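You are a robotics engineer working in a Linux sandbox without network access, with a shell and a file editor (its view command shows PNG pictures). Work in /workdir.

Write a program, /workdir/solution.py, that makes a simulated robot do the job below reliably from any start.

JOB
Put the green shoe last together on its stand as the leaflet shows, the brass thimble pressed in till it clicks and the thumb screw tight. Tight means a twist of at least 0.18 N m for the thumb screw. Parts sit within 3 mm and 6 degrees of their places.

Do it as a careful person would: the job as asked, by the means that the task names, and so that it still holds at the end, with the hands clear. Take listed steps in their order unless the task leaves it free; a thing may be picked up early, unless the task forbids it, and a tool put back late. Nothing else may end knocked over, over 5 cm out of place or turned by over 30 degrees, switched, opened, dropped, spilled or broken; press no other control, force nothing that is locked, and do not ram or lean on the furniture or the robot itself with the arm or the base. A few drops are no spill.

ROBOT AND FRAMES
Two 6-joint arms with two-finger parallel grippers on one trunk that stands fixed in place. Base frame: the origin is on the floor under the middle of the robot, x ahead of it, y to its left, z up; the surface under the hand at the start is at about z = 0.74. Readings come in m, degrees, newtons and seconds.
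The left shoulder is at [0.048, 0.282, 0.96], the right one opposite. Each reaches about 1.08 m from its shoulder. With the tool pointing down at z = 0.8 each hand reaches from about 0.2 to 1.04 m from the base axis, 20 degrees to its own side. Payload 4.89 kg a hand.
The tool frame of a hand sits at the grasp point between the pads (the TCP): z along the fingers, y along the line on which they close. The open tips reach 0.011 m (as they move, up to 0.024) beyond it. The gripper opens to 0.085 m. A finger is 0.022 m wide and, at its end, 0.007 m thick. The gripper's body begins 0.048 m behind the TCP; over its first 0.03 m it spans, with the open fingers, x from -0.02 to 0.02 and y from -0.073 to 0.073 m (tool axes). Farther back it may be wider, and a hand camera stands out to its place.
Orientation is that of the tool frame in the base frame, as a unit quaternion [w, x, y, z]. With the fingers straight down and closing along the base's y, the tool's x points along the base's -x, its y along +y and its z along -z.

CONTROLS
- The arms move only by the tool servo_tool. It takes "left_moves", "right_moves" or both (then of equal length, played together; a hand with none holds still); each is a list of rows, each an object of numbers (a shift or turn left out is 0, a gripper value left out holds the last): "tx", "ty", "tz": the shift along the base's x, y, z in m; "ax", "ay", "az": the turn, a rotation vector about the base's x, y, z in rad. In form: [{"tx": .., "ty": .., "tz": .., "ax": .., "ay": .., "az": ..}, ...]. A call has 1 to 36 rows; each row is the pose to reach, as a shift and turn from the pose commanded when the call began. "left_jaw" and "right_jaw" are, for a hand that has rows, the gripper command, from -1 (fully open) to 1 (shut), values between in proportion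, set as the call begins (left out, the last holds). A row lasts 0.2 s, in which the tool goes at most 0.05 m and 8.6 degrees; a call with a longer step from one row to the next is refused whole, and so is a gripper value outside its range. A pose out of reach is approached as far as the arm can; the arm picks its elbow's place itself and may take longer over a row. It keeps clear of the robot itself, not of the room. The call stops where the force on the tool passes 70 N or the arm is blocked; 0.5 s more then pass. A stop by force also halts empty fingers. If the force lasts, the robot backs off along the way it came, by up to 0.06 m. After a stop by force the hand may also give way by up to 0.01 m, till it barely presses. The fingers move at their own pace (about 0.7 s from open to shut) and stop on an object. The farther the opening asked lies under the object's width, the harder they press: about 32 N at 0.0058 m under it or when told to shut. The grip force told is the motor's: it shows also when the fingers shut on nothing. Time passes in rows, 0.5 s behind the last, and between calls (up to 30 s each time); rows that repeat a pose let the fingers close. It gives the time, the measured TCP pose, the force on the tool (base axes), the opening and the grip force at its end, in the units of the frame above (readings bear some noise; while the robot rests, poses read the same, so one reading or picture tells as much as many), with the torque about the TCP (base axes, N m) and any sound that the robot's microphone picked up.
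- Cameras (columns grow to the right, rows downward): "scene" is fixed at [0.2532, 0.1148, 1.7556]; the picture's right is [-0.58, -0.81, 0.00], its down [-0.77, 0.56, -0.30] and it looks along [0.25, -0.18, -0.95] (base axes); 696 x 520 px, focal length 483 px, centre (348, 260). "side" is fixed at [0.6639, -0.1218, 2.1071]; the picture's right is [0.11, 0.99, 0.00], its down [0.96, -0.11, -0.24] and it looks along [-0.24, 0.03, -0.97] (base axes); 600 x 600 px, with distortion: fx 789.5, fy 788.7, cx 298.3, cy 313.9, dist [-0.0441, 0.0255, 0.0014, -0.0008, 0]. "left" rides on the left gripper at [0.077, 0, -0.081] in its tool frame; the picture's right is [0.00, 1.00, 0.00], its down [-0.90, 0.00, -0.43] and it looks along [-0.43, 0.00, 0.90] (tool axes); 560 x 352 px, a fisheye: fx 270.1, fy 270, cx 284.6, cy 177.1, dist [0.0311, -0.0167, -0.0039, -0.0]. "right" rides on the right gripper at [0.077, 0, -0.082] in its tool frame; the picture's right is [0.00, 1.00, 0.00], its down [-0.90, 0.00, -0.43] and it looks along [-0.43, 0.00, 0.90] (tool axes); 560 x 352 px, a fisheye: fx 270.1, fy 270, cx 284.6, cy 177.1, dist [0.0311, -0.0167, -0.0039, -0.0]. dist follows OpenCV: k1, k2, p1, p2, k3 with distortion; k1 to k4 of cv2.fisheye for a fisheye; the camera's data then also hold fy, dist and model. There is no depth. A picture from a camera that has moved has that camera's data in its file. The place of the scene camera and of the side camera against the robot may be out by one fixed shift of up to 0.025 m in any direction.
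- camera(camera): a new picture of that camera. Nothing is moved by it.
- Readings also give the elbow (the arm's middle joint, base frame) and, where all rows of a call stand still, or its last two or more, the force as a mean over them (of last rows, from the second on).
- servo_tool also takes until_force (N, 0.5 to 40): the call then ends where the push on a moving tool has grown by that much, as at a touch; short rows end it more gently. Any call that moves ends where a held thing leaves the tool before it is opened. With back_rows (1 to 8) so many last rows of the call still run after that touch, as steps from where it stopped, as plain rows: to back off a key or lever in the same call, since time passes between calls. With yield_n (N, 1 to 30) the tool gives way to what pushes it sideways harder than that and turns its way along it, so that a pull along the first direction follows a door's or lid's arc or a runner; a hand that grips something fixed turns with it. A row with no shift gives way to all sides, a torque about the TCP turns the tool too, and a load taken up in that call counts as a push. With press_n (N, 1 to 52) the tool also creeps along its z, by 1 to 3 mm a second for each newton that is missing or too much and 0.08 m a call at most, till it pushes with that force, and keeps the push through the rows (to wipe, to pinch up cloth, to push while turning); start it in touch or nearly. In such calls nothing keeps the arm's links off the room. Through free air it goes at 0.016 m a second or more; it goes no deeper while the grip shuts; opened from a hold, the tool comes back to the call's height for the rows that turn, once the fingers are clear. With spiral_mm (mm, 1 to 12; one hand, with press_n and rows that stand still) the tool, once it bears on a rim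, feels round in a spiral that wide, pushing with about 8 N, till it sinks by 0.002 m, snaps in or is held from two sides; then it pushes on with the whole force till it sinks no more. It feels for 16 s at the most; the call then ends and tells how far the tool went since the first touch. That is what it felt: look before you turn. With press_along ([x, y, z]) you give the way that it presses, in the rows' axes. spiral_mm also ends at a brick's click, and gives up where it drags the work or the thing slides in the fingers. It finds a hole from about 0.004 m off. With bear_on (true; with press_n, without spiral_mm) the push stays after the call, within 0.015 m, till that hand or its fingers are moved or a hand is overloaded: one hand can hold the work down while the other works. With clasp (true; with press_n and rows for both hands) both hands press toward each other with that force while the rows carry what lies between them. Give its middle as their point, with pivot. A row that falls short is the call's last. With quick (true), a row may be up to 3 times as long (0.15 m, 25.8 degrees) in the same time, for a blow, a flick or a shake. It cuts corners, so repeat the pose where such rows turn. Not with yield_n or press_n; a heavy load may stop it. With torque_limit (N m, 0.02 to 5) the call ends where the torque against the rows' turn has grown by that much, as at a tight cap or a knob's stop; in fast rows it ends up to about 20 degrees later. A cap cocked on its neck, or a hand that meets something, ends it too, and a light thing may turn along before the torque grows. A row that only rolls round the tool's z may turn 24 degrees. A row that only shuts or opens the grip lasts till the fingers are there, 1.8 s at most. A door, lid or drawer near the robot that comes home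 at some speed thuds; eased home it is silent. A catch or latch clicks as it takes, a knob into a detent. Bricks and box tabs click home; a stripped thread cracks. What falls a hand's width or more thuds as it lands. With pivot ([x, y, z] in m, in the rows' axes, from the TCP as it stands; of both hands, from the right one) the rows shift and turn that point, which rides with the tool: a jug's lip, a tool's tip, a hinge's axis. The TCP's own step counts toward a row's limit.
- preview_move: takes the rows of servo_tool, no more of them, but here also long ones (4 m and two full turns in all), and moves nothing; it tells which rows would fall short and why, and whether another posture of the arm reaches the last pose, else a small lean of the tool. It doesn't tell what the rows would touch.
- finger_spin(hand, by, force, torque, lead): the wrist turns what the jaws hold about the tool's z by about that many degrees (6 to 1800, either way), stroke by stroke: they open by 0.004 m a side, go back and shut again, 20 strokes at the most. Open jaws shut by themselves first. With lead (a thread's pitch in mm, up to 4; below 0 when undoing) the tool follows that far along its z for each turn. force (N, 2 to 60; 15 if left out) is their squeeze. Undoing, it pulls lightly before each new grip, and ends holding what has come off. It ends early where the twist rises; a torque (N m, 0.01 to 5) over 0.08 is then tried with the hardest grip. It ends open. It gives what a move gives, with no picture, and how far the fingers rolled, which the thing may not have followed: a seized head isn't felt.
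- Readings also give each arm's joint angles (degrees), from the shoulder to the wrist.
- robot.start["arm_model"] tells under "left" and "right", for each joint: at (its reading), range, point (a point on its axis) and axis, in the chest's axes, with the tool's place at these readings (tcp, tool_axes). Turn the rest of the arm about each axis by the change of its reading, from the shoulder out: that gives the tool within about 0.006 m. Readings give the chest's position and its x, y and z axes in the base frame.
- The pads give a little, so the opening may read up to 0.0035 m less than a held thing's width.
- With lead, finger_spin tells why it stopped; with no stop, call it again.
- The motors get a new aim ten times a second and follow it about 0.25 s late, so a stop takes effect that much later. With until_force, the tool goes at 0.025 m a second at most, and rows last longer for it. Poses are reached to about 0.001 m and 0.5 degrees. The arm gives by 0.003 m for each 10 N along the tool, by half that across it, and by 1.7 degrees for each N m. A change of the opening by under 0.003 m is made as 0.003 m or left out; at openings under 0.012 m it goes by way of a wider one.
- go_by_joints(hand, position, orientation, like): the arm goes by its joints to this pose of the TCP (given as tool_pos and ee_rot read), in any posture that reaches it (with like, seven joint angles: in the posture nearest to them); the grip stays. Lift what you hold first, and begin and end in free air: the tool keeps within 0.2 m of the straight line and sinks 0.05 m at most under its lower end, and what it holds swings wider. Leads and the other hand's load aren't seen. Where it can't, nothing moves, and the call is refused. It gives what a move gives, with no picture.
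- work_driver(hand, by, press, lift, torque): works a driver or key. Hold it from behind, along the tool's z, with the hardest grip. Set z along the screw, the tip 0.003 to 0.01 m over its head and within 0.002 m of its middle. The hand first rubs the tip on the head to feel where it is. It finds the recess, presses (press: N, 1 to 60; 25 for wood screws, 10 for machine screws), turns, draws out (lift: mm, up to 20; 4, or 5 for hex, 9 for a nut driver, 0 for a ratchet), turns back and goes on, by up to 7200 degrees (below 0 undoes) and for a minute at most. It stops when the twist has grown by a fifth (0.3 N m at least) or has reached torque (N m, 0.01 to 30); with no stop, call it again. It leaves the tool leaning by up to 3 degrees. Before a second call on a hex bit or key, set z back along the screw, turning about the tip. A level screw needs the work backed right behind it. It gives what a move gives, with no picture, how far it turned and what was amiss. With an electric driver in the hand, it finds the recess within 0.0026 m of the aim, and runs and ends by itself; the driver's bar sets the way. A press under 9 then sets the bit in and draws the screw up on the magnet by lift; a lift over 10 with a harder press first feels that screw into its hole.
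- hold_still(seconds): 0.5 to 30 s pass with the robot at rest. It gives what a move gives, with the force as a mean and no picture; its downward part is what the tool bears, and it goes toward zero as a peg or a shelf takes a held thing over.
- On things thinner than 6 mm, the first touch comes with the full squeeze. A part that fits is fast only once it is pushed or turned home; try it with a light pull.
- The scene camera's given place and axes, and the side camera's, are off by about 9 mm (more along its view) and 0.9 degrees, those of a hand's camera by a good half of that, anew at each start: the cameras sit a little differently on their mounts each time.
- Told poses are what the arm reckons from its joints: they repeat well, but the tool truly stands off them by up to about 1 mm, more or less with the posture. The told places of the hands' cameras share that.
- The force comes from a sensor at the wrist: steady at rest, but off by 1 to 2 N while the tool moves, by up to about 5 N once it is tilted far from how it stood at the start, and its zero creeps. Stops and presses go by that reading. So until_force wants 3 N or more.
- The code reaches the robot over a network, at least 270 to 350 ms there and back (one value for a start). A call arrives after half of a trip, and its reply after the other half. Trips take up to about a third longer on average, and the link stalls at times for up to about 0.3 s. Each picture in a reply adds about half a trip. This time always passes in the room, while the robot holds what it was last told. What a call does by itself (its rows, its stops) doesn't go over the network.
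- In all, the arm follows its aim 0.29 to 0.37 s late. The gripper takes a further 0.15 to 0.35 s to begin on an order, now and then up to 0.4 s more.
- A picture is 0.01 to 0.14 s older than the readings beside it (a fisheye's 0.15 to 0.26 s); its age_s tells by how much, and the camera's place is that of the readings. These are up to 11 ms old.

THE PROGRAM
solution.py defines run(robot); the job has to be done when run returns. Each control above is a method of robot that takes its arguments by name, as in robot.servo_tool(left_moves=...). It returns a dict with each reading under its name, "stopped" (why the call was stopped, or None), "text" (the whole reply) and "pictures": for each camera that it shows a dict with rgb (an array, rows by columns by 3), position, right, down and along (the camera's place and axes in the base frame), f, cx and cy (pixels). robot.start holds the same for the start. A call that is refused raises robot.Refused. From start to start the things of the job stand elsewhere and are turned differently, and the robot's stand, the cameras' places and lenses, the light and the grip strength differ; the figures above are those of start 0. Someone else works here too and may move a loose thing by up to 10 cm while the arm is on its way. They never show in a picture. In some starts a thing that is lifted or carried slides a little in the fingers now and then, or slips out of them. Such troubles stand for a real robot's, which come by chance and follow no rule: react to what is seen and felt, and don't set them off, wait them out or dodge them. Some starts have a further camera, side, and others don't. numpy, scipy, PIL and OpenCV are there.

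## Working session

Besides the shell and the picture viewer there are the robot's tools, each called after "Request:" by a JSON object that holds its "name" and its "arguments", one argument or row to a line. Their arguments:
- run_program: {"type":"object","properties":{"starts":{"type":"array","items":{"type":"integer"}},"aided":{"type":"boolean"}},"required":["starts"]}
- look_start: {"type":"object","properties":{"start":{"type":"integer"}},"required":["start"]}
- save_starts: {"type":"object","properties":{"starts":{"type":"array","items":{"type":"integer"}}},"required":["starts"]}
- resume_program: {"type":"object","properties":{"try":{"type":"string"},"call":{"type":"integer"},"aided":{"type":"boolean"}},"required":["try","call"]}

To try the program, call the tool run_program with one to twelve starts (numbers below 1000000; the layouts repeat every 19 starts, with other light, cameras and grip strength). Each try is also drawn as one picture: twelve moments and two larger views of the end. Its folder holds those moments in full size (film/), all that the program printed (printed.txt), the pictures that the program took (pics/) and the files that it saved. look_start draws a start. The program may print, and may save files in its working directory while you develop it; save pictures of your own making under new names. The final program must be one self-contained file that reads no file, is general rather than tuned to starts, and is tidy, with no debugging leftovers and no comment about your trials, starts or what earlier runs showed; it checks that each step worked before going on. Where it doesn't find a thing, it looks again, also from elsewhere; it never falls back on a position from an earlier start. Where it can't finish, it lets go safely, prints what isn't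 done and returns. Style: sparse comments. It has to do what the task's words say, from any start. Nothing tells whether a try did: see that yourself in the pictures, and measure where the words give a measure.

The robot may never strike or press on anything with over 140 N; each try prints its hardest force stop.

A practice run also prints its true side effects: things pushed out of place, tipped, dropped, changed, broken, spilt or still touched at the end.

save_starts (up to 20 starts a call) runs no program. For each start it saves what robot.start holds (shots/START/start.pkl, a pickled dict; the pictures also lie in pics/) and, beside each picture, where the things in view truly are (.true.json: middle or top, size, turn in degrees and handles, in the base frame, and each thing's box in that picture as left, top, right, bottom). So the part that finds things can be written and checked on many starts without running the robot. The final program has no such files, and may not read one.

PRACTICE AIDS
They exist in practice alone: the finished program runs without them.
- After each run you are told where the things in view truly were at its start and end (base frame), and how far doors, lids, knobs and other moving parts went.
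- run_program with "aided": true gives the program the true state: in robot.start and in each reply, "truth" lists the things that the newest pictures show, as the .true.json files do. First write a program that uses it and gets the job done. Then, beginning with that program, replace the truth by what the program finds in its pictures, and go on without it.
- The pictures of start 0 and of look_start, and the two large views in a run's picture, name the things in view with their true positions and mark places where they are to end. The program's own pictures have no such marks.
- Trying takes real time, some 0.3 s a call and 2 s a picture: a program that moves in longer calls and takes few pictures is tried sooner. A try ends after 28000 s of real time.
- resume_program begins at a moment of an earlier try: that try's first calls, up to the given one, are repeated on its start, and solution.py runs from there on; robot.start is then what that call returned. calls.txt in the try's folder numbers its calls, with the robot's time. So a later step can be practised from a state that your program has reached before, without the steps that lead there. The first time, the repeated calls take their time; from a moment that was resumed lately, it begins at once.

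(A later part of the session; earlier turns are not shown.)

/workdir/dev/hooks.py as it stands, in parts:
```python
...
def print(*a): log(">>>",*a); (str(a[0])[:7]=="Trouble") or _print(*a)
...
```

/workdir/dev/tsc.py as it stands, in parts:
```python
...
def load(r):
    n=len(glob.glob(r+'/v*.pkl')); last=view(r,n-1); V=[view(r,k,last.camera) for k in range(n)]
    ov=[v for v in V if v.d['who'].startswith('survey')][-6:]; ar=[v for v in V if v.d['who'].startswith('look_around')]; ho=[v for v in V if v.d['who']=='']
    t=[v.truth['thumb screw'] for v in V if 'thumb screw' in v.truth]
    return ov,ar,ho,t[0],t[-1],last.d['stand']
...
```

Request:
{"name": "run_program", "arguments": {
  "starts": [142,143,144,145,146,147,148,149,150,151,152,153]
}}

```text
start 142: the program ran to its end; ended at 765 s after 283 calls; force stops 0; side effects: none; picture: runs/056_start142/film.png
truly, at the start (base frame, m): last stand middle [0.566, -0.156, 0.757], turned 173.0 degrees; last forepart middle [0.442, -0.432, 0.762], turned 133.0 degrees; last heel middle [0.371, 0.068, 0.77], turned -58.0 degrees; instep block middle [0.528, 0.072, 0.753], turned -174.0 degrees; last thimble middle [0.411, -0.048, 0.749], turned -143.0 degrees; thumb screw middle [0.305, -0.026, 0.749], turned 178.0 degrees; side panel middle [0.507, 0.186, 0.757], turned -90.0 degrees; toe cap middle [0.582, 0.23, 0.757], turned -90.0 degrees; eyestay middle [0.45, 0.23, 0.757], turned 0.0 degrees; overlay board middle [0.495, 0.23, 0.748], turned -90.0 degrees; side panel middle [0.507, 0.274, 0.757], turned 90.0 degrees; eyestay middle [0.4, 0.23, 0.757], turned 0.0 degrees; leaflet middle [0.778, -0.111, 0.873], turned -88.0 degrees; parts block middle [0.38, -0.14, 0.761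], turned -90.0 degrees
truly, at the end (base frame, m): last stand middle [0.566, -0.156, 0.757], turned 173.0 degrees; last forepart middle [0.563, -0.196, 0.78], turned 173.0 degrees; last heel middle [0.573, -0.092, 0.788], turned 174.0 degrees; instep block middle [0.564, -0.154, 0.804], turned 173.0 degrees; last thimble middle [0.574, -0.089, 0.81], turned 90.0 degrees; thumb screw middle [0.564, -0.148, 0.809], turned 160.0 degrees; parts block middle [0.38, -0.14, 0.761], turned -90.0 degrees; stitching pallet middle [0.49, 0.47, 0.752], turned -90.0 degrees; clamp button middle [0.33, 0.41, 0.746], turned -90.0 degrees; mesh vamp middle [0.49, 0.72, 0.759], turned -90.0 degrees; vamp rest middle [0.485, 0.72, 0.748], turned -90.0 degrees; side panel middle [0.507, 0.274, 0.757], turned 90.0 degrees; eyestay middle [0.4, 0.23, 0.757], turned 0.0 degrees; eyestay middle [0.45, 0.23, 0.757], turned 0.0 degrees
Trouble: something is in the way to the forepart
The last is put together.

start 143: the program ran to its end; ended at 799 s after 272 calls; force stops 0; side effects: none; picture: runs/056_start143/film.png
truly, at the start (base frame, m): last stand middle [0.483, -0.05, 0.757], turned 159.0 degrees; last forepart middle [0.34, -0.291, 0.762], turned 55.0 degrees; last heel middle [0.352, 0.142, 0.77], turned -93.0 degrees; instep block middle [0.484, 0.183, 0.753], turned 85.0 degrees; last thimble middle [0.379, 0.252, 0.752], turned 27.0 degrees; thumb screw middle [0.249, 0.057, 0.749], turned 176.0 degrees; leaflet middle [0.734, 0.57, 0.873], turned -90.0 degrees; leaflet middle [0.702, 0.08, 0.873], turned -90.0 degrees; toe cap middle [0.52, 0.348, 0.757], turned -87.0 degrees; side panel middle [0.443, 0.388, 0.757], turned 93.0 degrees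; side panel middle [0.447, 0.3, 0.757], turned -87.0 degrees; overlay board middle [0.433, 0.344, 0.748], turned -87.0 degrees; stitching pallet middle [0.44, 0.57, 0.752], turned -90.0 degrees; eyestay middle [0.388, 0.341, 0.757], turned 3.0 degrees; parts block middle [0.33, -0.04, 0.761], turned -90.0 degrees; eyestay middle [0.338, 0.339, 0.757], turned 3.0 degrees
truly, at the end (base frame, m): last stand middle [0.483, -0.05, 0.757], turned 159.0 degrees; last forepart middle [0.471, -0.088, 0.78], turned 159.0 degrees; last heel middle [0.506, 0.011, 0.788], turned 159.0 degrees; instep block middle [0.482, -0.047, 0.804], turned 159.0 degrees; last thimble middle [0.508, 0.014, 0.81], turned 92.0 degrees; thumb screw middle [0.483, -0.041, 0.809], turned 116.0 degrees; stitching pallet middle [0.44, 0.57, 0.752], turned -90.0 degrees; clamp button middle [0.28, 0.51, 0.746], turned -90.0 degrees; side panel middle [0.443, 0.388, 0.757], turned 93.0 degrees; parts block middle [0.33, -0.04, 0.761], turned -90.0 degrees; eyestay middle [0.388, 0.341, 0.757], turned 3.0 degrees; eyestay middle [0.338, 0.339, 0.757], turned 3.0 degrees; overlay board middle [0.433, 0.344, 0.748], turned -87.0 degrees; toe cap middle [0.52, 0.348, 0.757], turned -87.0 degrees; side panel middle [0.447, 0.3, 0.757], turned -87.0 degrees; leaflet middle [0.734, 0.57, 0.873], turned -90.0 degrees
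The last is put together.

start 144: the program ran to its end; ended at 821 s after 294 calls; force stops 0; side effects: none; picture: runs/056_start144/film.png
truly, at the start (base frame, m): last stand middle [0.475, -0.09, 0.757], turned -180.0 degrees; last forepart middle [0.447, -0.348, 0.762], turned -56.0 degrees; last heel middle [0.341, 0.093, 0.77], turned -74.0 degrees; instep block middle [0.494, 0.104, 0.753], turned 56.0 degrees; last thimble middle [0.297, 0.012, 0.749], turned -117.0 degrees; thumb screw middle [0.279, -0.176, 0.749], turned 102.0 degrees; toe cap middle [0.532, 0.28, 0.757], turned -90.0 degrees; leaflet middle [0.733, 0.52, 0.873], turned -90.0 degrees; leaflet middle [0.719, -0.093, 0.873], turned -91.0 degrees; side panel middle [0.457, 0.236, 0.757], turned -90.0 degrees; side panel middle [0.457, 0.324, 0.757], turned 90.0 degrees; overlay board middle [0.445, 0.28, 0.748], turned -90.0 degrees; eyestay middle [0.4, 0.28, 0.757], turned 0.0 degrees; eyestay middle [0.35, 0.28, 0.757], turned 0.0 degrees; stitching pallet middle [0.44, 0.52, 0.752], turned -90.0 degrees
truly, at the end (base frame, m): last stand middle [0.475, -0.09, 0.757], turned -180.0 degrees; last forepart middle [0.477, -0.13, 0.78], turned 179.0 degrees; last heel middle [0.476, -0.025, 0.788], turned 180.0 degrees; instep block middle [0.473, -0.088, 0.804], turned -179.0 degrees; last thimble middle [0.476, -0.022, 0.81], turned 88.0 degrees; thumb screw middle [0.472, -0.082, 0.809], turned -145.0 degrees; stitching pallet middle [0.44, 0.52, 0.752], turned -90.0 degrees; parts block middle [0.33, -0.09, 0.761], turned -90.0 degrees; mesh vamp middle [0.44, 0.77, 0.759], turned -90.0 degrees; side panel middle [0.457, 0.324, 0.757], turned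 90.0 degrees; vamp rest middle [0.435, 0.77, 0.748], turned -90.0 degrees; leaflet middle [0.733, 0.52, 0.873], turned -90.0 degrees; eyestay middle [0.4, 0.28, 0.757], turned 0.0 degrees; eyestay middle [0.35, 0.28, 0.757], turned 0.0 degrees; leaflet middle [0.719, -0.093, 0.873], turned -91.0 degrees; overlay board middle [0.445, 0.28, 0.748], turned -90.0 degrees
The last is put together.

start 145: the program ran to its end; ended at 795 s after 273 calls; force stops 0; side effects: none; picture: runs/056_start145/film.png
truly, at the start (base frame, m): last stand middle [0.502, -0.113, 0.757], turned -172.0 degrees; last forepart middle [0.378, -0.428, 0.762], turned -25.0 degrees; last heel middle [0.352, 0.015, 0.77], turned -84.0 degrees; instep block middle [0.501, 0.086, 0.753], turned 101.0 degrees; last thimble middle [0.409, 0.109, 0.749], turned -37.0 degrees; thumb screw middle [0.531, -0.323, 0.749], turned -5.0 degrees; leaflet middle [0.722, -0.188, 0.873], turned -91.0 degrees; side panel middle [0.507, 0.186, 0.757], turned -90.0 degrees; toe cap middle [0.582, 0.23, 0.757], turned -90.0 degrees; eyestay middle [0.45, 0.23, 0.757], turned 0.0 degrees; side panel middle [0.507, 0.274, 0.757], turned 90.0 degrees; overlay board middle [0.495, 0.23, 0.748], turned -90.0 degrees; eyestay middle [0.4, 0.23, 0.757], turned 0.0 degrees; parts block middle [0.38, -0.14, 0.761], turned -90.0 degrees; stitching pallet middle [0.49, 0.47, 0.752], turned -90.0 degrees; clamp button middle [0.33, 0.41, 0.746], turned -90.0 degrees
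truly, at the end (base frame, m): last stand middle [0.502, -0.113, 0.757], turned -172.0 degrees; last forepart middle [0.51, -0.152, 0.78], turned -173.0 degrees; last heel middle [0.494, -0.049, 0.788], turned -172.0 degrees; instep block middle [0.501, -0.111, 0.804], turned -171.0 degrees; last thimble middle [0.494, -0.046, 0.81], turned 117.0 degrees; thumb screw middle [0.499, -0.105, 0.809], turned 133.0 degrees; parts block middle [0.38, -0.14, 0.761], turned -90.0 degrees; stitching pallet middle [0.49, 0.47, 0.752], turned -90.0 degrees; clamp button middle [0.33, 0.41, 0.746], turned -90.0 degrees; mesh vamp middle [0.49, 0.72, 0.759], turned -90.0 degrees; vamp rest middle [0.485, 0.72, 0.748], turned -90.0 degrees; leaflet middle [0.722, -0.188, 0.873], turned -91.0 degrees; side panel middle [0.507, 0.274, 0.757], turned 90.0 degrees; eyestay middle [0.4, 0.23, 0.757], turned 0.0 degrees; eyestay middle [0.45, 0.23, 0.757], turned 0.0 degrees
The last is put together.

start 146: the program ran to its end; ended at 860 s after 290 calls; force stops 0; side effects: none; picture: runs/056_start146/film.png
truly, at the start (base frame, m): last stand middle [0.552, -0.09, 0.757], turned 6.0 degrees; last forepart middle [0.403, -0.371, 0.762], turned 175.0 degrees; last heel middle [0.353, 0.114, 0.77], turned -135.0 degrees; instep block middle [0.502, 0.113, 0.753], turned -154.0 degrees; last thimble middle [0.424, -0.144, 0.749], turned -32.0 degrees; thumb screw middle [0.43, 0.019, 0.749], turned 55.0 degrees; side panel middle [0.507, 0.286, 0.757], turned -90.0 degrees; leaflet middle [0.761, -0.019, 0.873], turned -91.0 degrees; toe cap middle [0.582, 0.33, 0.757], turned -90.0 degrees; parts block middle [0.38, -0.04, 0.761], turned -90.0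 degrees; eyestay middle [0.45, 0.33, 0.757], turned 0.0 degrees; overlay board middle [0.495, 0.33, 0.748], turned -90.0 degrees; eyestay middle [0.4, 0.33, 0.757], turned 0.0 degrees; side panel middle [0.507, 0.374, 0.757], turned 90.0 degrees
truly, at the end (base frame, m): last stand middle [0.552, -0.09, 0.757], turned 6.0 degrees; last forepart middle [0.545, -0.051, 0.78], turned 5.0 degrees; last heel middle [0.558, -0.154, 0.788], turned 5.0 degrees; instep block middle [0.553, -0.092, 0.804], turned 5.0 degrees; last thimble middle [0.558, -0.157, 0.81], turned 88.0 degrees; thumb screw middle [0.554, -0.098, 0.809], turned 175.0 degrees; clamp button middle [0.33, 0.51, 0.746], turned -90.0 degrees; stitching pallet middle [0.49, 0.57, 0.752], turned -90.0 degrees; parts block middle [0.38, -0.04, 0.761], turned -90.0 degrees; side panel middle [0.507, 0.374, 0.757], turned 90.0 degrees; eyestay middle [0.4, 0.33, 0.757], turned 0.0 degrees; eyestay middle [0.45, 0.33, 0.757], turned 0.0 degrees; overlay board middle [0.495, 0.33, 0.748], turned -90.0 degrees; toe cap middle [0.582, 0.33, 0.757], turned -90.0 degrees; mesh vamp middle [0.49, 0.82, 0.759], turned -90.0 degrees; side panel middle [0.507, 0.286, 0.757], turned -90.0 degrees
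The last is put together.

start 147: the program ran to its end; ended at 786 s after 266 calls; force stops 0; side effects: none; picture: runs/056_start147/film.png
truly, at the start (base frame, m): last stand middle [0.528, -0.06, 0.757], turned 169.0 degrees; last forepart middle [0.462, -0.32, 0.762], turned -156.0 degrees; last heel middle [0.371, 0.119, 0.77], turned -69.0 degrees; instep block middle [0.515, 0.133, 0.753], turned 114.0 degrees; last thimble middle [0.321, -0.191, 0.749], turned 175.0 degrees; thumb screw middle [0.637, 0.148, 0.749], turned 53.0 degrees; leaflet middle [0.736, -0.139, 0.873], turned -92.0 degrees; side panel middle [0.507, 0.286, 0.757], turned -90.0 degrees; toe cap middle [0.582, 0.33, 0.757], turned -90.0 degrees; eyestay middle [0.45, 0.33, 0.757], turned 0.0 degrees; overlay board middle [0.495, 0.33, 0.748], turned -90.0 degrees; side panel middle [0.507, 0.374, 0.757], turned 90.0 degrees; eyestay middle [0.4, 0.33, 0.757], turned 0.0 degrees; parts block middle [0.38, -0.04, 0.761], turned -90.0 degrees
truly, at the end (base frame, m): last stand middle [0.528, -0.06, 0.757], turned 169.0 degrees; last forepart middle [0.522, -0.1, 0.78], turned 170.0 degrees; last heel middle [0.539, 0.003, 0.788], turned 169.0 degrees; instep block middle [0.526, -0.058, 0.804], turned 169.0 degrees; last thimble middle [0.54, 0.006, 0.81], turned 90.0 degrees; thumb screw middle [0.526, -0.052, 0.809], turned 101.0 degrees; clamp button middle [0.33, 0.51, 0.746], turned -90.0 degrees; stitching pallet middle [0.49, 0.57, 0.752], turned -90.0 degrees; parts block middle [0.38, -0.04, 0.761], turned -90.0 degrees; side panel middle [0.507, 0.374, 0.757], turned 90.0 degrees; eyestay middle [0.4, 0.33, 0.757], turned 0.0 degrees;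 eyestay middle [0.45, 0.33, 0.757], turned 0.0 degrees; overlay board middle [0.495, 0.33, 0.748], turned -90.0 degrees; leaflet middle [0.736, -0.139, 0.873], turned -92.0 degrees; toe cap middle [0.582, 0.33, 0.757], turned -90.0 degrees; mesh vamp middle [0.49, 0.82, 0.759], turned -90.0 degrees
The last is put together.

start 148: the program ran to its end; ended at 904 s after 338 calls; force stops 0; side effects: none; picture: runs/056_start148/film.png
truly, at the start (base frame, m): last stand middle [0.531, -0.057, 0.757], turned 9.0 degrees; last forepart middle [0.435, -0.296, 0.762], turned 140.0 degrees; last heel middle [0.421, 0.164, 0.77], turned -96.0 degrees; instep block middle [0.52, 0.17, 0.753], turned 168.0 degrees; last thimble middle [0.4, -0.152, 0.749], turned -45.0 degrees; thumb screw middle [0.35, 0.094, 0.749], turned -114.0 degrees; toe cap middle [0.582, 0.33, 0.757], turned -90.0 degrees; side panel middle [0.507, 0.286, 0.757], turned -90.0 degrees; side panel middle [0.507, 0.374, 0.757], turned 90.0 degrees; overlay board middle [0.495, 0.33, 0.748], turned -90.0 degrees; leaflet middle [0.747, -0.076, 0.873], turned -84.0 degrees; eyestay middle [0.45, 0.33, 0.757], turned 0.0 degrees; eyestay middle [0.4, 0.33, 0.757], turned 0.0 degrees; leaflet middle [0.784, 0.57, 0.873], turned -90.0 degrees; parts block middle [0.38, -0.04, 0.761], turned -90.0 degrees
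truly, at the end (base frame, m): last stand middle [0.531, -0.057, 0.757], turned 9.0 degrees; last forepart middle [0.523, -0.018, 0.78], turned 9.0 degrees; last heel middle [0.542, -0.121, 0.788], turned 10.0 degrees; instep block middle [0.533, -0.059, 0.804], turned 9.0 degrees; last thimble middle [0.542, -0.124, 0.81], turned 91.0 degrees; thumb screw middle [0.535, -0.064, 0.809], turned 175.0 degrees; clamp button middle [0.33, 0.51, 0.746], turned -90.0 degrees; stitching pallet middle [0.49, 0.57, 0.752], turned -90.0 degrees; parts block middle [0.38, -0.04, 0.761], turned -90.0 degrees; side panel middle [0.507, 0.374, 0.757], turned 90.0 degrees; eyestay middle [0.4, 0.33, 0.757], turned 0.0 degrees; eyestay middle [0.45, 0.33, 0.757], turned 0.0 degrees; overlay board middle [0.495, 0.33, 0.748], turned -90.0 degrees; toe cap middle [0.582, 0.33, 0.757], turned -90.0 degrees; mesh vamp middle [0.49, 0.82, 0.759], turned -90.0 degrees; side panel middle [0.507, 0.286, 0.757], turned -90.0 degrees
Trouble: the forepart wasn't found
The last is put together.

start 149: the program ran to its end; ended at 962 s after 336 calls; force stops 0; side effects: none; picture: runs/056_start149/film.png
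truly, at the start (base frame, m): last stand middle [0.45, -0.103, 0.757], turned -176.0 degrees; last forepart middle [0.465, -0.474, 0.762], turned -138.0 degrees; last heel middle [0.306, -0.01, 0.77], turned -62.0 degrees; instep block middle [0.578, 0.009, 0.753], turned 61.0 degrees; last thimble middle [0.412, 0.064, 0.749], turned 117.0 degrees; thumb screw middle [0.557, -0.155, 0.749], turned -168.0 degrees; toe cap middle [0.532, 0.18, 0.757], turned -90.0 degrees; leaflet middle [0.734, 0.42, 0.873], turned -90.0 degrees; side panel middle [0.457, 0.224, 0.757], turned 90.0 degrees; side panel middle [0.457, 0.136, 0.757], turned -90.0 degrees; overlay board middle [0.445, 0.18, 0.748], turned -90.0 degrees; leaflet middle [0.734, -0.19, 0.873], turned -90.0 degrees; eyestay middle [0.4, 0.18, 0.757], turned 0.0 degrees; parts block middle [0.33, -0.19, 0.761], turned -90.0 degrees; eyestay middle [0.35, 0.18, 0.757], turned 0.0 degrees; stitching pallet middle [0.44, 0.42, 0.752], turned -90.0 degrees
truly, at the end (base frame, m): last stand middle [0.45, -0.103, 0.757], turned -176.0 degrees; last forepart middle [0.455, -0.144, 0.78], turned -176.0 degrees; last heel middle [0.445, -0.039, 0.788], turned -175.0 degrees; instep block middle [0.449, -0.102, 0.804], turned -175.0 degrees; last thimble middle [0.445, -0.036, 0.81], turned 82.0 degrees; thumb screw middle [0.447, -0.096, 0.809], turned 115.0 degrees; parts block middle [0.33, -0.19, 0.761], turned -90.0 degrees; mesh vamp middle [0.44, 0.67, 0.759], turned -90.0 degrees; vamp rest middle [0.435, 0.67, 0.748], turned -90.0 degrees; stitching pallet middle [0.44, 0.42, 0.752], turned -90.0 degrees; leaflet middle [0.734, -0.19, 0.873], turned -90.0 degrees; leaflet middle [0.734, 0.42, 0.873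], turned -90.0 degrees; side panel middle [0.457, 0.224, 0.757], turned 90.0 degrees
Trouble: the hand was stopped: stopped in row 9 (right hand): the held thing left the tool; the commanded pose is now the measured one
The last is put together.

start 150: the program ran to its end; ended at 799 s after 278 calls; force stops 0; side effects: none; picture: runs/056_start150/film.png
truly, at the start (base frame, m): last stand middle [0.525, -0.09, 0.757], turned -180.0 degrees; last forepart middle [0.447, -0.338, 0.762], turned -65.0 degrees; last heel middle [0.361, 0.043, 0.77], turned -67.0 degrees; instep block middle [0.561, 0.096, 0.753], turned -93.0 degrees; last thimble middle [0.302, -0.177, 0.749], turned 84.0 degrees; thumb screw middle [0.64, -0.008, 0.749], turned 3.0 degrees; side panel middle [0.507, 0.236, 0.757], turned -90.0 degrees; toe cap middle [0.582, 0.28, 0.757], turned -90.0 degrees; eyestay middle [0.45, 0.28, 0.757], turned 0.0 degrees; overlay board middle [0.495, 0.28, 0.748], turned -90.0 degrees; side panel middle [0.507, 0.324, 0.757], turned 90.0 degrees; eyestay middle [0.4, 0.28, 0.757], turned 0.0 degrees; parts block middle [0.38, -0.09, 0.761], turned -90.0 degrees; leaflet middle [0.784, -0.09, 0.873], turned -90.0 degrees
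truly, at the end (base frame, m): last stand middle [0.525, -0.09, 0.757], turned 180.0 degrees; last forepart middle [0.527, -0.13, 0.78], turned 180.0 degrees; last heel middle [0.525, -0.026, 0.788], turned 180.0 degrees; instep block middle [0.524, -0.089, 0.804], turned 180.0 degrees; last thimble middle [0.525, -0.023, 0.81], turned 96.0 degrees; thumb screw middle [0.523, -0.083, 0.809], turned 132.0 degrees; parts block middle [0.38, -0.09, 0.761], turned -90.0 degrees; stitching pallet middle [0.49, 0.52, 0.752], turned -90.0 degrees; clamp button middle [0.33, 0.46, 0.746], turned -90.0 degrees; mesh vamp middle [0.49, 0.77, 0.759], turned -90.0 degrees; side panel middle [0.507, 0.324, 0.757], turned 90.0 degrees; vamp rest middle [0.485, 0.77, 0.748], turned -90.0 degrees; eyestay middle [0.4, 0.28, 0.757], turned 0.0 degrees; eyestay middle [0.45, 0.28, 0.757], turned 0.0 degrees; overlay board middle [0.495, 0.28, 0.748], turned -90.0 degrees; toe cap middle [0.582, 0.28, 0.757], turned -90.0 degrees
The last is put together.

start 151: the program ran to its end; ended at 774 s after 277 calls; force stops 0; side effects: none; picture: runs/056_start151/film.png
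truly, at the start (base frame, m): last stand middle [0.562, -0.129, 0.757], turned 171.0 degrees; last forepart middle [0.379, -0.335, 0.762], turned -118.0 degrees; last heel middle [0.372, 0.025, 0.77], turned 65.0 degrees; instep block middle [0.485, 0.063, 0.753], turned -60.0 degrees; last thimble middle [0.504, 0.134, 0.749], turned 82.0 degrees; thumb screw middle [0.559, -0.493, 0.749], turned -72.0 degrees; toe cap middle [0.582, 0.23, 0.757], turned -90.0 degrees; leaflet middle [0.784, 0.47, 0.873], turned -90.0 degrees; side panel middle [0.507, 0.274, 0.757], turned 90.0 degrees; side panel middle [0.507, 0.186, 0.757], turned -90.0 degrees; overlay board middle [0.495, 0.23, 0.748], turned -90.0 degrees; leaflet middle [0.775, -0.13, 0.873], turned -91.0 degrees; eyestay middle [0.45, 0.23, 0.757], turned 0.0 degrees; stitching pallet middle [0.49, 0.47, 0.752], turned -90.0 degrees; eyestay middle [0.4, 0.23, 0.757], turned 0.0 degrees; parts block middle [0.38, -0.14, 0.761], turned -90.0 degrees
truly, at the end (base frame, m): last stand middle [0.562, -0.129, 0.757], turned 171.0 degrees; last forepart middle [0.558, -0.169, 0.78], turned 172.0 degrees; last heel middle [0.572, -0.064, 0.788], turned 171.0 degrees; instep block middle [0.56, -0.127, 0.804], turned 173.0 degrees; last thimble middle [0.573, -0.061, 0.81], turned 55.0 degrees; thumb screw middle [0.56, -0.121, 0.809], turned 133.0 degrees; parts block middle [0.38, -0.14, 0.761], turned -90.0 degrees; stitching pallet middle [0.49, 0.47, 0.752], turned -90.0 degrees; clamp button middle [0.33, 0.41, 0.746], turned -90.0 degrees; mesh vamp middle [0.49, 0.72, 0.759], turned -90.0 degrees; vamp rest middle [0.485, 0.72, 0.748], turned -90.0 degrees; side panel middle [0.507, 0.274, 0.757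], turned 90.0 degrees; eyestay middle [0.4, 0.23, 0.757], turned 0.0 degrees; leaflet middle [0.775, -0.13, 0.873], turned -91.0 degrees; eyestay middle [0.45, 0.23, 0.757], turned 0.0 degrees
The last is put together.

start 152: the program ran to its end; ended at 860 s after 307 calls; force stops 0; side effects: none; picture: runs/056_start152/film.png
truly, at the start (base frame, m): last stand middle [0.543, -0.075, 0.757], turned 170.0 degrees; last forepart middle [0.394, -0.321, 0.762], turned 54.0 degrees; last heel middle [0.381, 0.085, 0.77], turned 62.0 degrees; instep block middle [0.343, 0.189, 0.753], turned -136.0 degrees; last thimble middle [0.33, -0.127, 0.749], turned -171.0 degrees; thumb screw middle [0.482, 0.125, 0.749], turned -180.0 degrees; side panel middle [0.507, 0.286, 0.757], turned -90.0 degrees; toe cap middle [0.582, 0.33, 0.757], turned -90.0 degrees; leaflet middle [0.763, -0.047, 0.873], turned -93.0 degrees; overlay board middle [0.495, 0.33, 0.748], turned -90.0 degrees; eyestay middle [0.45, 0.33, 0.757], turned 0.0 degrees; side panel middle [0.507, 0.374, 0.757], turned 90.0 degrees; eyestay middle [0.4, 0.33, 0.757], turned 0.0 degrees; parts block middle [0.38, -0.04, 0.761], turned -90.0 degrees
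truly, at the end (base frame, m): last stand middle [0.543, -0.075, 0.757], turned 170.0 degrees; last forepart middle [0.538, -0.115, 0.78], turned 169.0 degrees; last heel middle [0.556, -0.012, 0.788], turned 170.0 degrees; instep block middle [0.543, -0.074, 0.804], turned 168.0 degrees; last thimble middle [0.557, -0.009, 0.81], turned 95.0 degrees; thumb screw middle [0.542, -0.067, 0.809], turned 145.0 degrees; clamp button middle [0.33, 0.51, 0.746], turned -90.0 degrees; stitching pallet middle [0.49, 0.57, 0.752], turned -90.0 degrees; parts block middle [0.38, -0.04, 0.761], turned -90.0 degrees; side panel middle [0.507, 0.374, 0.757], turned 90.0 degrees; eyestay middle [0.4, 0.33, 0.757], turned 0.0 degrees; eyestay middle [0.45, 0.33, 0.757], turned 0.0 degrees; overlay board middle [0.495, 0.33, 0.748], turned -90.0 degrees; toe cap middle [0.582, 0.33, 0.757], turned -90.0 degrees; mesh vamp middle [0.49, 0.82, 0.759], turned -90.0 degrees; side panel middle [0.507, 0.286, 0.757], turned -90.0 degrees
The last is put together.

start 153: the program ran to its end; ended at 867 s after 311 calls; force stops 0; side effects: none; picture: runs/056_start153/film.png
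truly, at the start (base frame, m): last stand middle [0.475, -0.09, 0.757], turned -180.0 degrees; last forepart middle [0.386, -0.363, 0.762], turned 38.0 degrees; last heel middle [0.291, 0.109, 0.77], turned 10.0 degrees; instep block middle [0.5, 0.122, 0.753], turned -55.0 degrees; last thimble middle [0.383, 0.07, 0.749], turned -151.0 degrees; thumb screw middle [0.26, -0.055, 0.749], turned 148.0 degrees; leaflet middle [0.663, -0.12, 0.873], turned -91.0 degrees; toe cap middle [0.532, 0.28, 0.757], turned -90.0 degrees; leaflet middle [0.734, 0.52, 0.873], turned -90.0 degrees; side panel middle [0.457, 0.324, 0.757], turned 90.0 degrees; side panel middle [0.457, 0.236, 0.757], turned -90.0 degrees; overlay board middle [0.445, 0.28, 0.748], turned -90.0 degrees; eyestay middle [0.4, 0.28, 0.757], turned 0.0 degrees; eyestay middle [0.35, 0.28, 0.757], turned 0.0 degrees; stitching pallet middle [0.44, 0.52, 0.752], turned -90.0 degrees; parts block middle [0.33, -0.09, 0.761], turned -90.0 degrees
truly, at the end (base frame, m): last stand middle [0.475, -0.09, 0.757], turned 180.0 degrees; last forepart middle [0.476, -0.13, 0.78], turned 180.0 degrees; last heel middle [0.475, -0.025, 0.788], turned 179.0 degrees; instep block middle [0.473, -0.089, 0.804], turned 180.0 degrees; last thimble middle [0.475, -0.022, 0.81], turned 91.0 degrees; thumb screw middle [0.472, -0.082, 0.809], turned 128.0 degrees; stitching pallet middle [0.44, 0.52, 0.752], turned -90.0 degrees; parts block middle [0.33, -0.09, 0.761], turned -90.0 degrees; clamp button middle [0.28, 0.46, 0.746], turned -90.0 degrees; leaflet middle [0.663, -0.12, 0.873], turned -91.0 degrees; mesh vamp middle [0.44, 0.77, 0.759], turned -90.0 degrees; side panel middle [0.457, 0.324, 0.757],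 turned 90.0 degrees; vamp rest middle [0.435, 0.77, 0.748], turned -90.0 degrees; leaflet middle [0.734, 0.52, 0.873], turned -90.0 degrees; eyestay middle [0.4, 0.28, 0.757], turned 0.0 degrees; eyestay middle [0.35, 0.28, 0.757], turned 0.0 degrees
The last is put together.
```

```bash
cd /workdir; cat > /tmp/chk2.py <<'E'
import numpy as np
D={142:[(.566,-.156,173),(.563,-.196,173),(.573,-.092,174),(.564,-.154,173),(.574,-.089),(.564,-.148)],
143:[(.483,-.05,159),(.471,-.088,159),(.506,.011,159),(.482,-.047,159),(.508,.014),(.483,-.041)],
144:[(.475,-.09,-180),(.477,-.13,179),(.476,-.025,180),(.473,-.088,-179),(.476,-.022),(.472,-.082)],
145:[(.502,-.113,-172),(.51,-.152,-173),(.494,-.049,-172),(.501,-.111,-171),(.494,-.046),(.499,-.105)],
146:[(.552,-.09,6),(.545,-.051,5),(.558,-.154,5),(.553,-.092,5),(.558,-.157),(.554,-.098)],
147:[(.528,-.06,169),(.522,-.1,170),(.539,.003,169),(.526,-.058,169),(.54,.006),(.526,-.052)],
148:[(.531,-.057,9),(.523,-.018,9),(.542,-.121,10),(.533,-.059,9),(.542,-.124),(.535,-.064)],
149:[(.45,-.103,-176),(.455,-.144,-176),(.445,-.039,-175),(.449,-.102,-175),(.445,-.036),(.447,-.096)],
150:[(.525,-.09,180),(.527,-.13,180),(.525,-.026,180),(.524,-.089,180),(.525,-.023),(.523,-.083)],
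151:[(.562,-.129,171),(.558,-.169,172),(.572,-.064,171),(.56,-.127,173),(.573,-.061),(.56,-.121)],
152:[(.543,-.075,170),(.538,-.115,169),(.556,-.012,170),(.543,-.074,168),(.557,-.009),(.542,-.067)],
153:[(.475,-.09,180),(.476,-.13,180),(.475,-.025,179),(.473,-.089,180),(.475,-.022),(.472,-.082)]}
W=np.array([(-2,40),(0,-65),(1.5,-2),(-.2,-68),(2.8,-7.8)])
for k,(s,*p) in D.items():
    a=np.radians(s[2]);R=np.array([[np.cos(a),np.sin(a)],[-np.sin(a),np.cos(a)]])
    e=[np.linalg.norm(R@(np.array(q[:2])-s[:2])*1e3-w) for q,w in zip(p,W)]
    print(k,np.round(e,1),[(q[2]-s[2]+180)%360-180 for q in p[:3]])
E
python /tmp/chk2.py; cp solution.py dev/final_056.py; ls runs/056_start142 runs/056_start142/pics | head -30; cat /tmp/m.py; for s in 142 148 149; do ls runs/056_start$s/pics | wc -l; done
```

```text
142 [0.1 1.1 0.8 0.7 0.2] [0, 1, 0]
143 [0.5 0.4 0.7 0.7 0.7] [0, 0, 0]
144 [0.  1.  0.5 0.8 0.3] [-1, 0, 1]
145 [0.6 1.1 0.8 1.3 1.1] [-1, 0, 1]
146 [1.  1.  0.7 1.1 1.7] [-1, -1, -1]
147 [0.5 1.6 0.9 1.4 0.8] [1, 0, 0]
148 [0.3 0.9 0.3 0.6 0.3] [0, 1, 0]
149 [1.3 1.  1.1 1.  0.7] [0, 1, 1]
150 [0.  1.  1.1 1.  1.1] [0, 0, 0]
151 [0.3 0.8 0.9 0.9 0.5] [1, 0, 2]
152 [0.3 2.  1.7 2.2 0.4] [-1, 0, -2]
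153 [1.  0.  1.1 0.2 0.3] [0, -1, 0]
runs/056_start142:
calls.txt
film
film.png
pics
printed.txt
solution.py

runs/056_start142/pics:
000_left.json
000_left.png
000_right.json
000_right.png
000_scene.json
000_scene.png
000_side.json
000_side.png
006_right.json
006_right.png
008_right.json
008_right.png
011_right.json
011_right.png
013_right.json
013_right.png
016_right.json
016_right.png
018_right.json
018_right.png
021_right.json
import sys,glob,json,cv2,numpy as np
run=sys.argv[1]; ims=[]
for n in sys.argv[2:]:
    f=f'/workdir/runs/{run}/pics/{int(n):03d}_right'
    im=cv2.imread(f+'.png'); j=json.load(open(f+'.json'))
    cv2.putText(im,n+' '+str(np.round(j['position'],2)),(5,20),0,0.6,(0,0,255),2); ims.append(im)
while len(ims)%3: ims.append(0*ims[0])
cv2.imwrite('/workdir/view/a.png',np.vstack([np.hstack(ims[i:i+3]) for i in range(0,len(ims),3)]))
150
184
174
```

View /workdir/runs/056_start142/film.png

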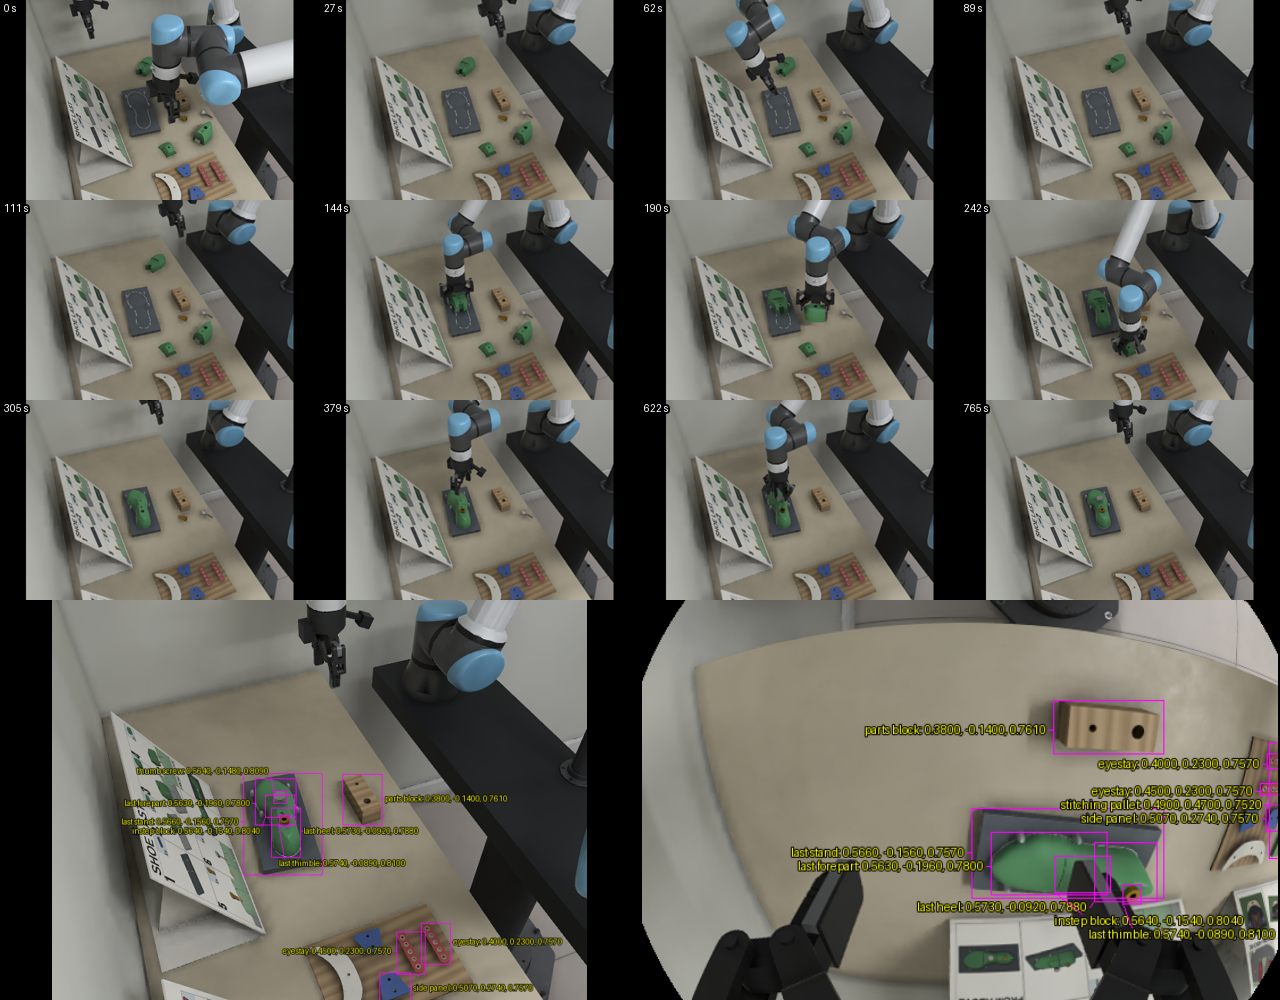

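View /workdir/runs/056_start148/film.png

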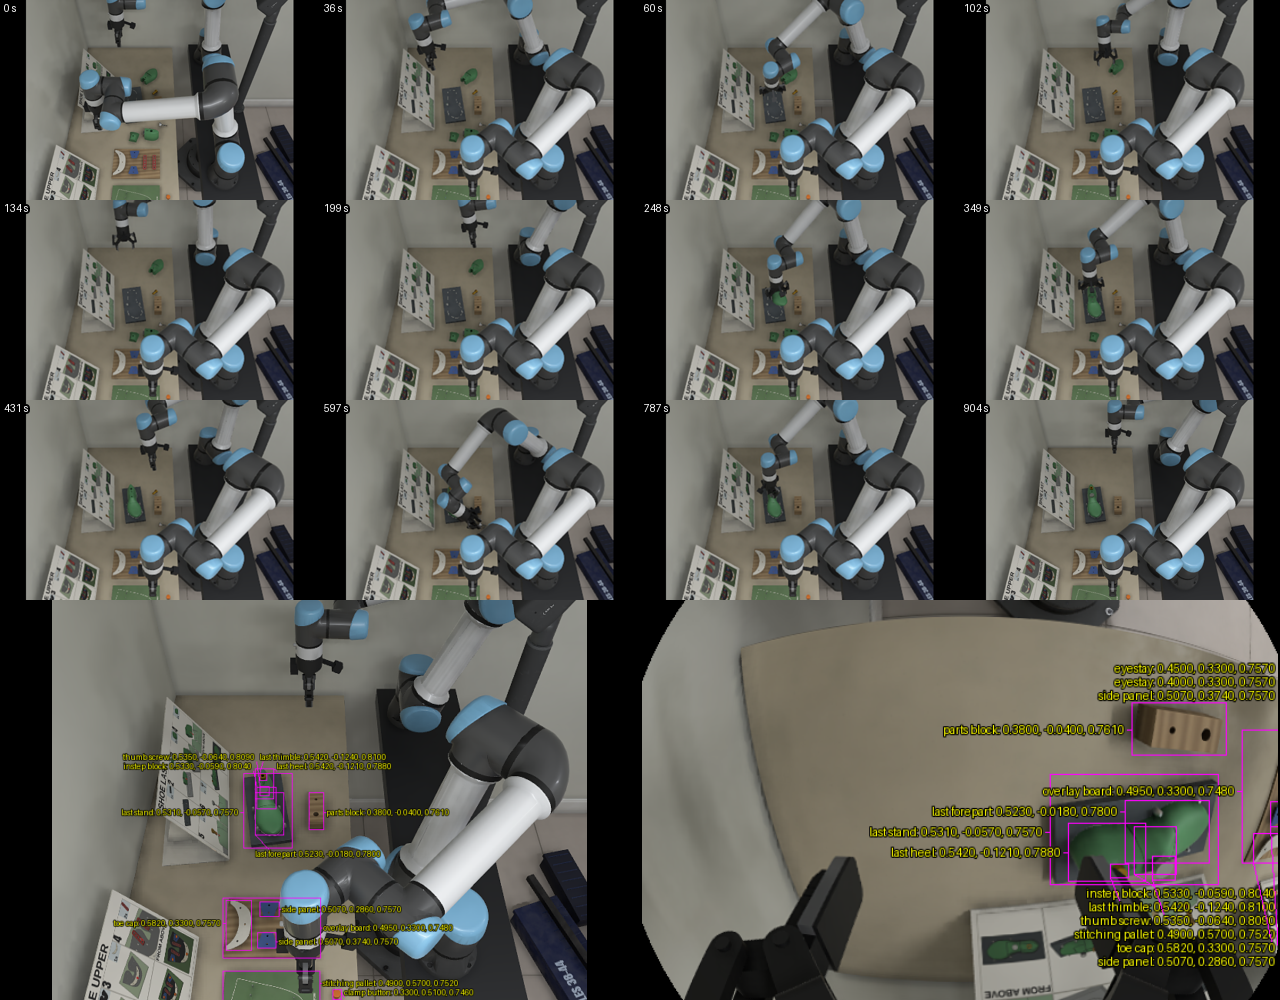

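View /workdir/runs/056_start149/film.png

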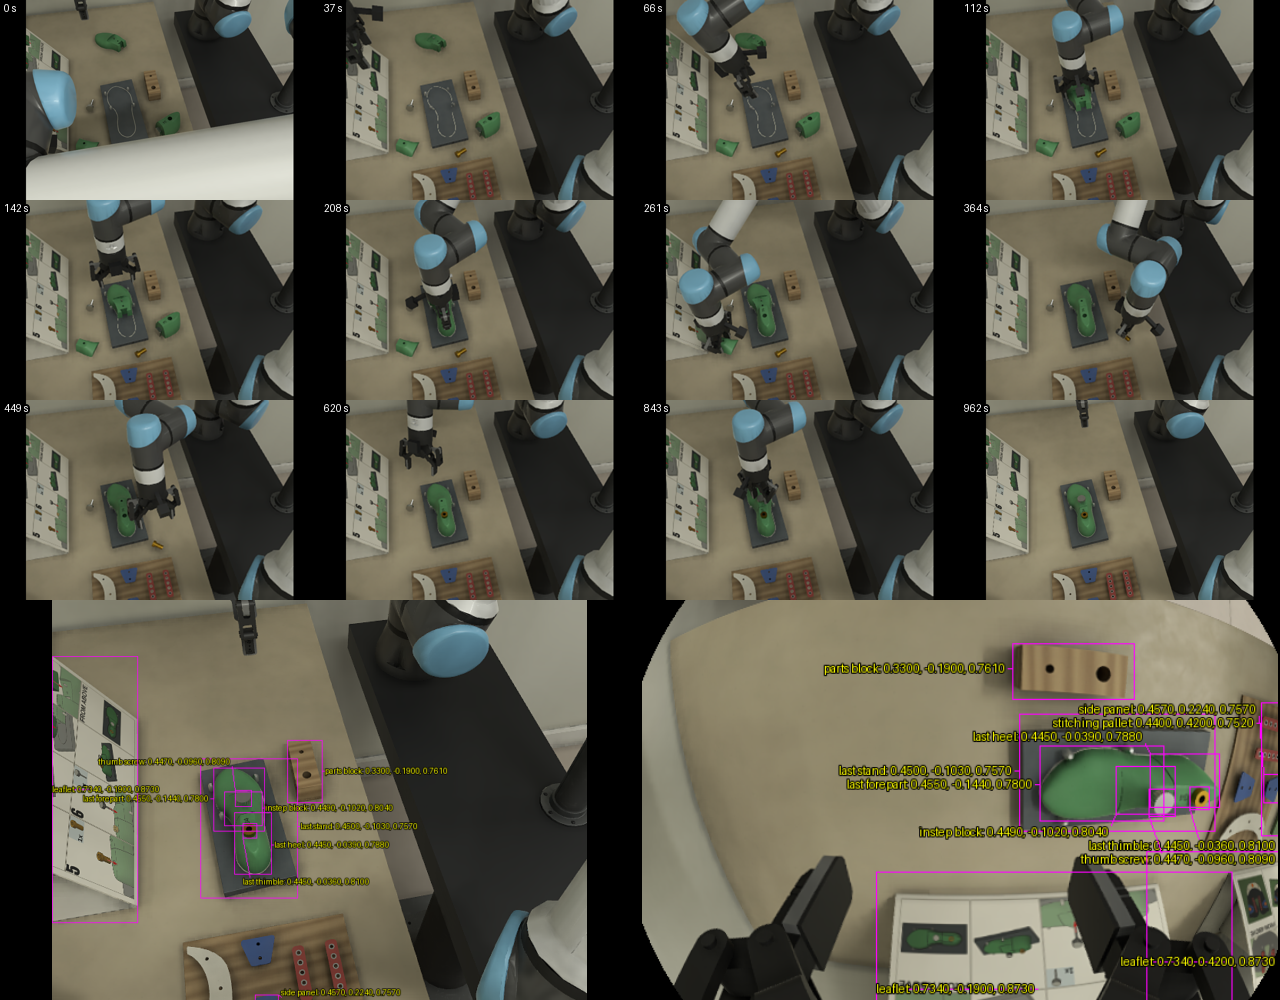

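```bash
cd /workdir; python - <<'E'
import glob,json,numpy as np
for s in (142,148):
    T={int(l.split()[0]):l.split()[1] for l in open(f'runs/056_start{s}/calls.txt')}
    print(s)
    for f in sorted(glob.glob(f'runs/056_start{s}/pics/*_right.json'))[18:44]:
        n=int(f.split('/')[-1][:3]); print(' ',n,T.get(n),np.round(json.load(open(f))['position'],2),end=';')
    print()
E
```

```text
142
  49 85.3 [ 0.53 -0.36  0.95];  52 91.4 [ 0.57 -0.16  1.01];  56 97.0 [ 0.38 -0.48  0.93];  65 111.3 [ 0.5  -0.39  1.14];  68 116.5 [ 0.5  -0.2   1.14];  70 123.5 [0.5  0.   1.14];  73 128.7 [0.5  0.22 1.14];  75 130.6 [0.3  0.22 1.14];  78 139.3 [ 0.3  -0.    1.14];  80 142.3 [ 0.3  -0.26  1.14];  84 150.5 [ 0.32 -0.48  0.93];  91 164.7 [ 0.33 -0.48  0.84];  94 171.8 [ 0.33 -0.48  0.87];  97 178.1 [ 0.55 -0.26  0.9 ];  104 195.0 [ 0.55 -0.26  0.86];  110 206.9 [ 0.55 -0.24  0.98];  114 213.8 [ 0.58 -0.06  0.98];  118 226.8 [0.33 0.13 0.93];  124 236.5 [0.33 0.13 0.87];  127 244.9 [0.33 0.13 0.9 ];  131 253.9 [ 0.65 -0.09  0.93];  138 264.8 [ 0.65 -0.09  0.89];  144 277.8 [ 0.56 -0.24  0.98];  148 289.4 [ 0.58 -0.06  0.98];  151 293.1 [0.51 0.15 0.93];  157 301.9 [0.52 0.16 0.85];
148
  51 88.5 [ 0.49 -0.18  0.95];  53 101.5 [ 0.53 -0.14  1.01];  57 106.1 [ 0.39 -0.36  0.93];  61 111.6 [0.37 0.19 0.93];  65 119.8 [0.41 0.17 0.93];  69 134.3 [ 0.44 -0.22  0.99];  73 139.4 [ 0.37 -0.12  0.93];  77 145.2 [ 0.28 -0.26  0.92];  80 150.3 [ 0.37 -0.41  0.92];  84 165.5 [ 0.45 -0.31  0.99];  90 173.4 [ 0.57 -0.28  1.06];  93 178.1 [ 0.53 -0.18  1.  ];  97 183.4 [ 0.48 -0.32  0.99];  100 193.8 [ 0.53 -0.43  1.  ];  104 204.6 [ 0.57 -0.37  1.06];  109 211.0 [0.5  0.35 1.07];  112 216.8 [0.43 0.38 1.01];  116 222.9 [0.34 0.3  1.01];  119 228.5 [0.43 0.2  1.01];  123 238.6 [0.49 0.22 1.06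];  129 251.0 [ 0.5  -0.39  1.14];  131 255.4 [ 0.5  -0.2   1.14];  133 258.5 [ 0.5  -0.    1.14];  136 265.3 [0.5  0.22 1.14];  138 269.1 [0.3  0.22 1.14];  140 271.2 [ 0.3  -0.    1.14];
```

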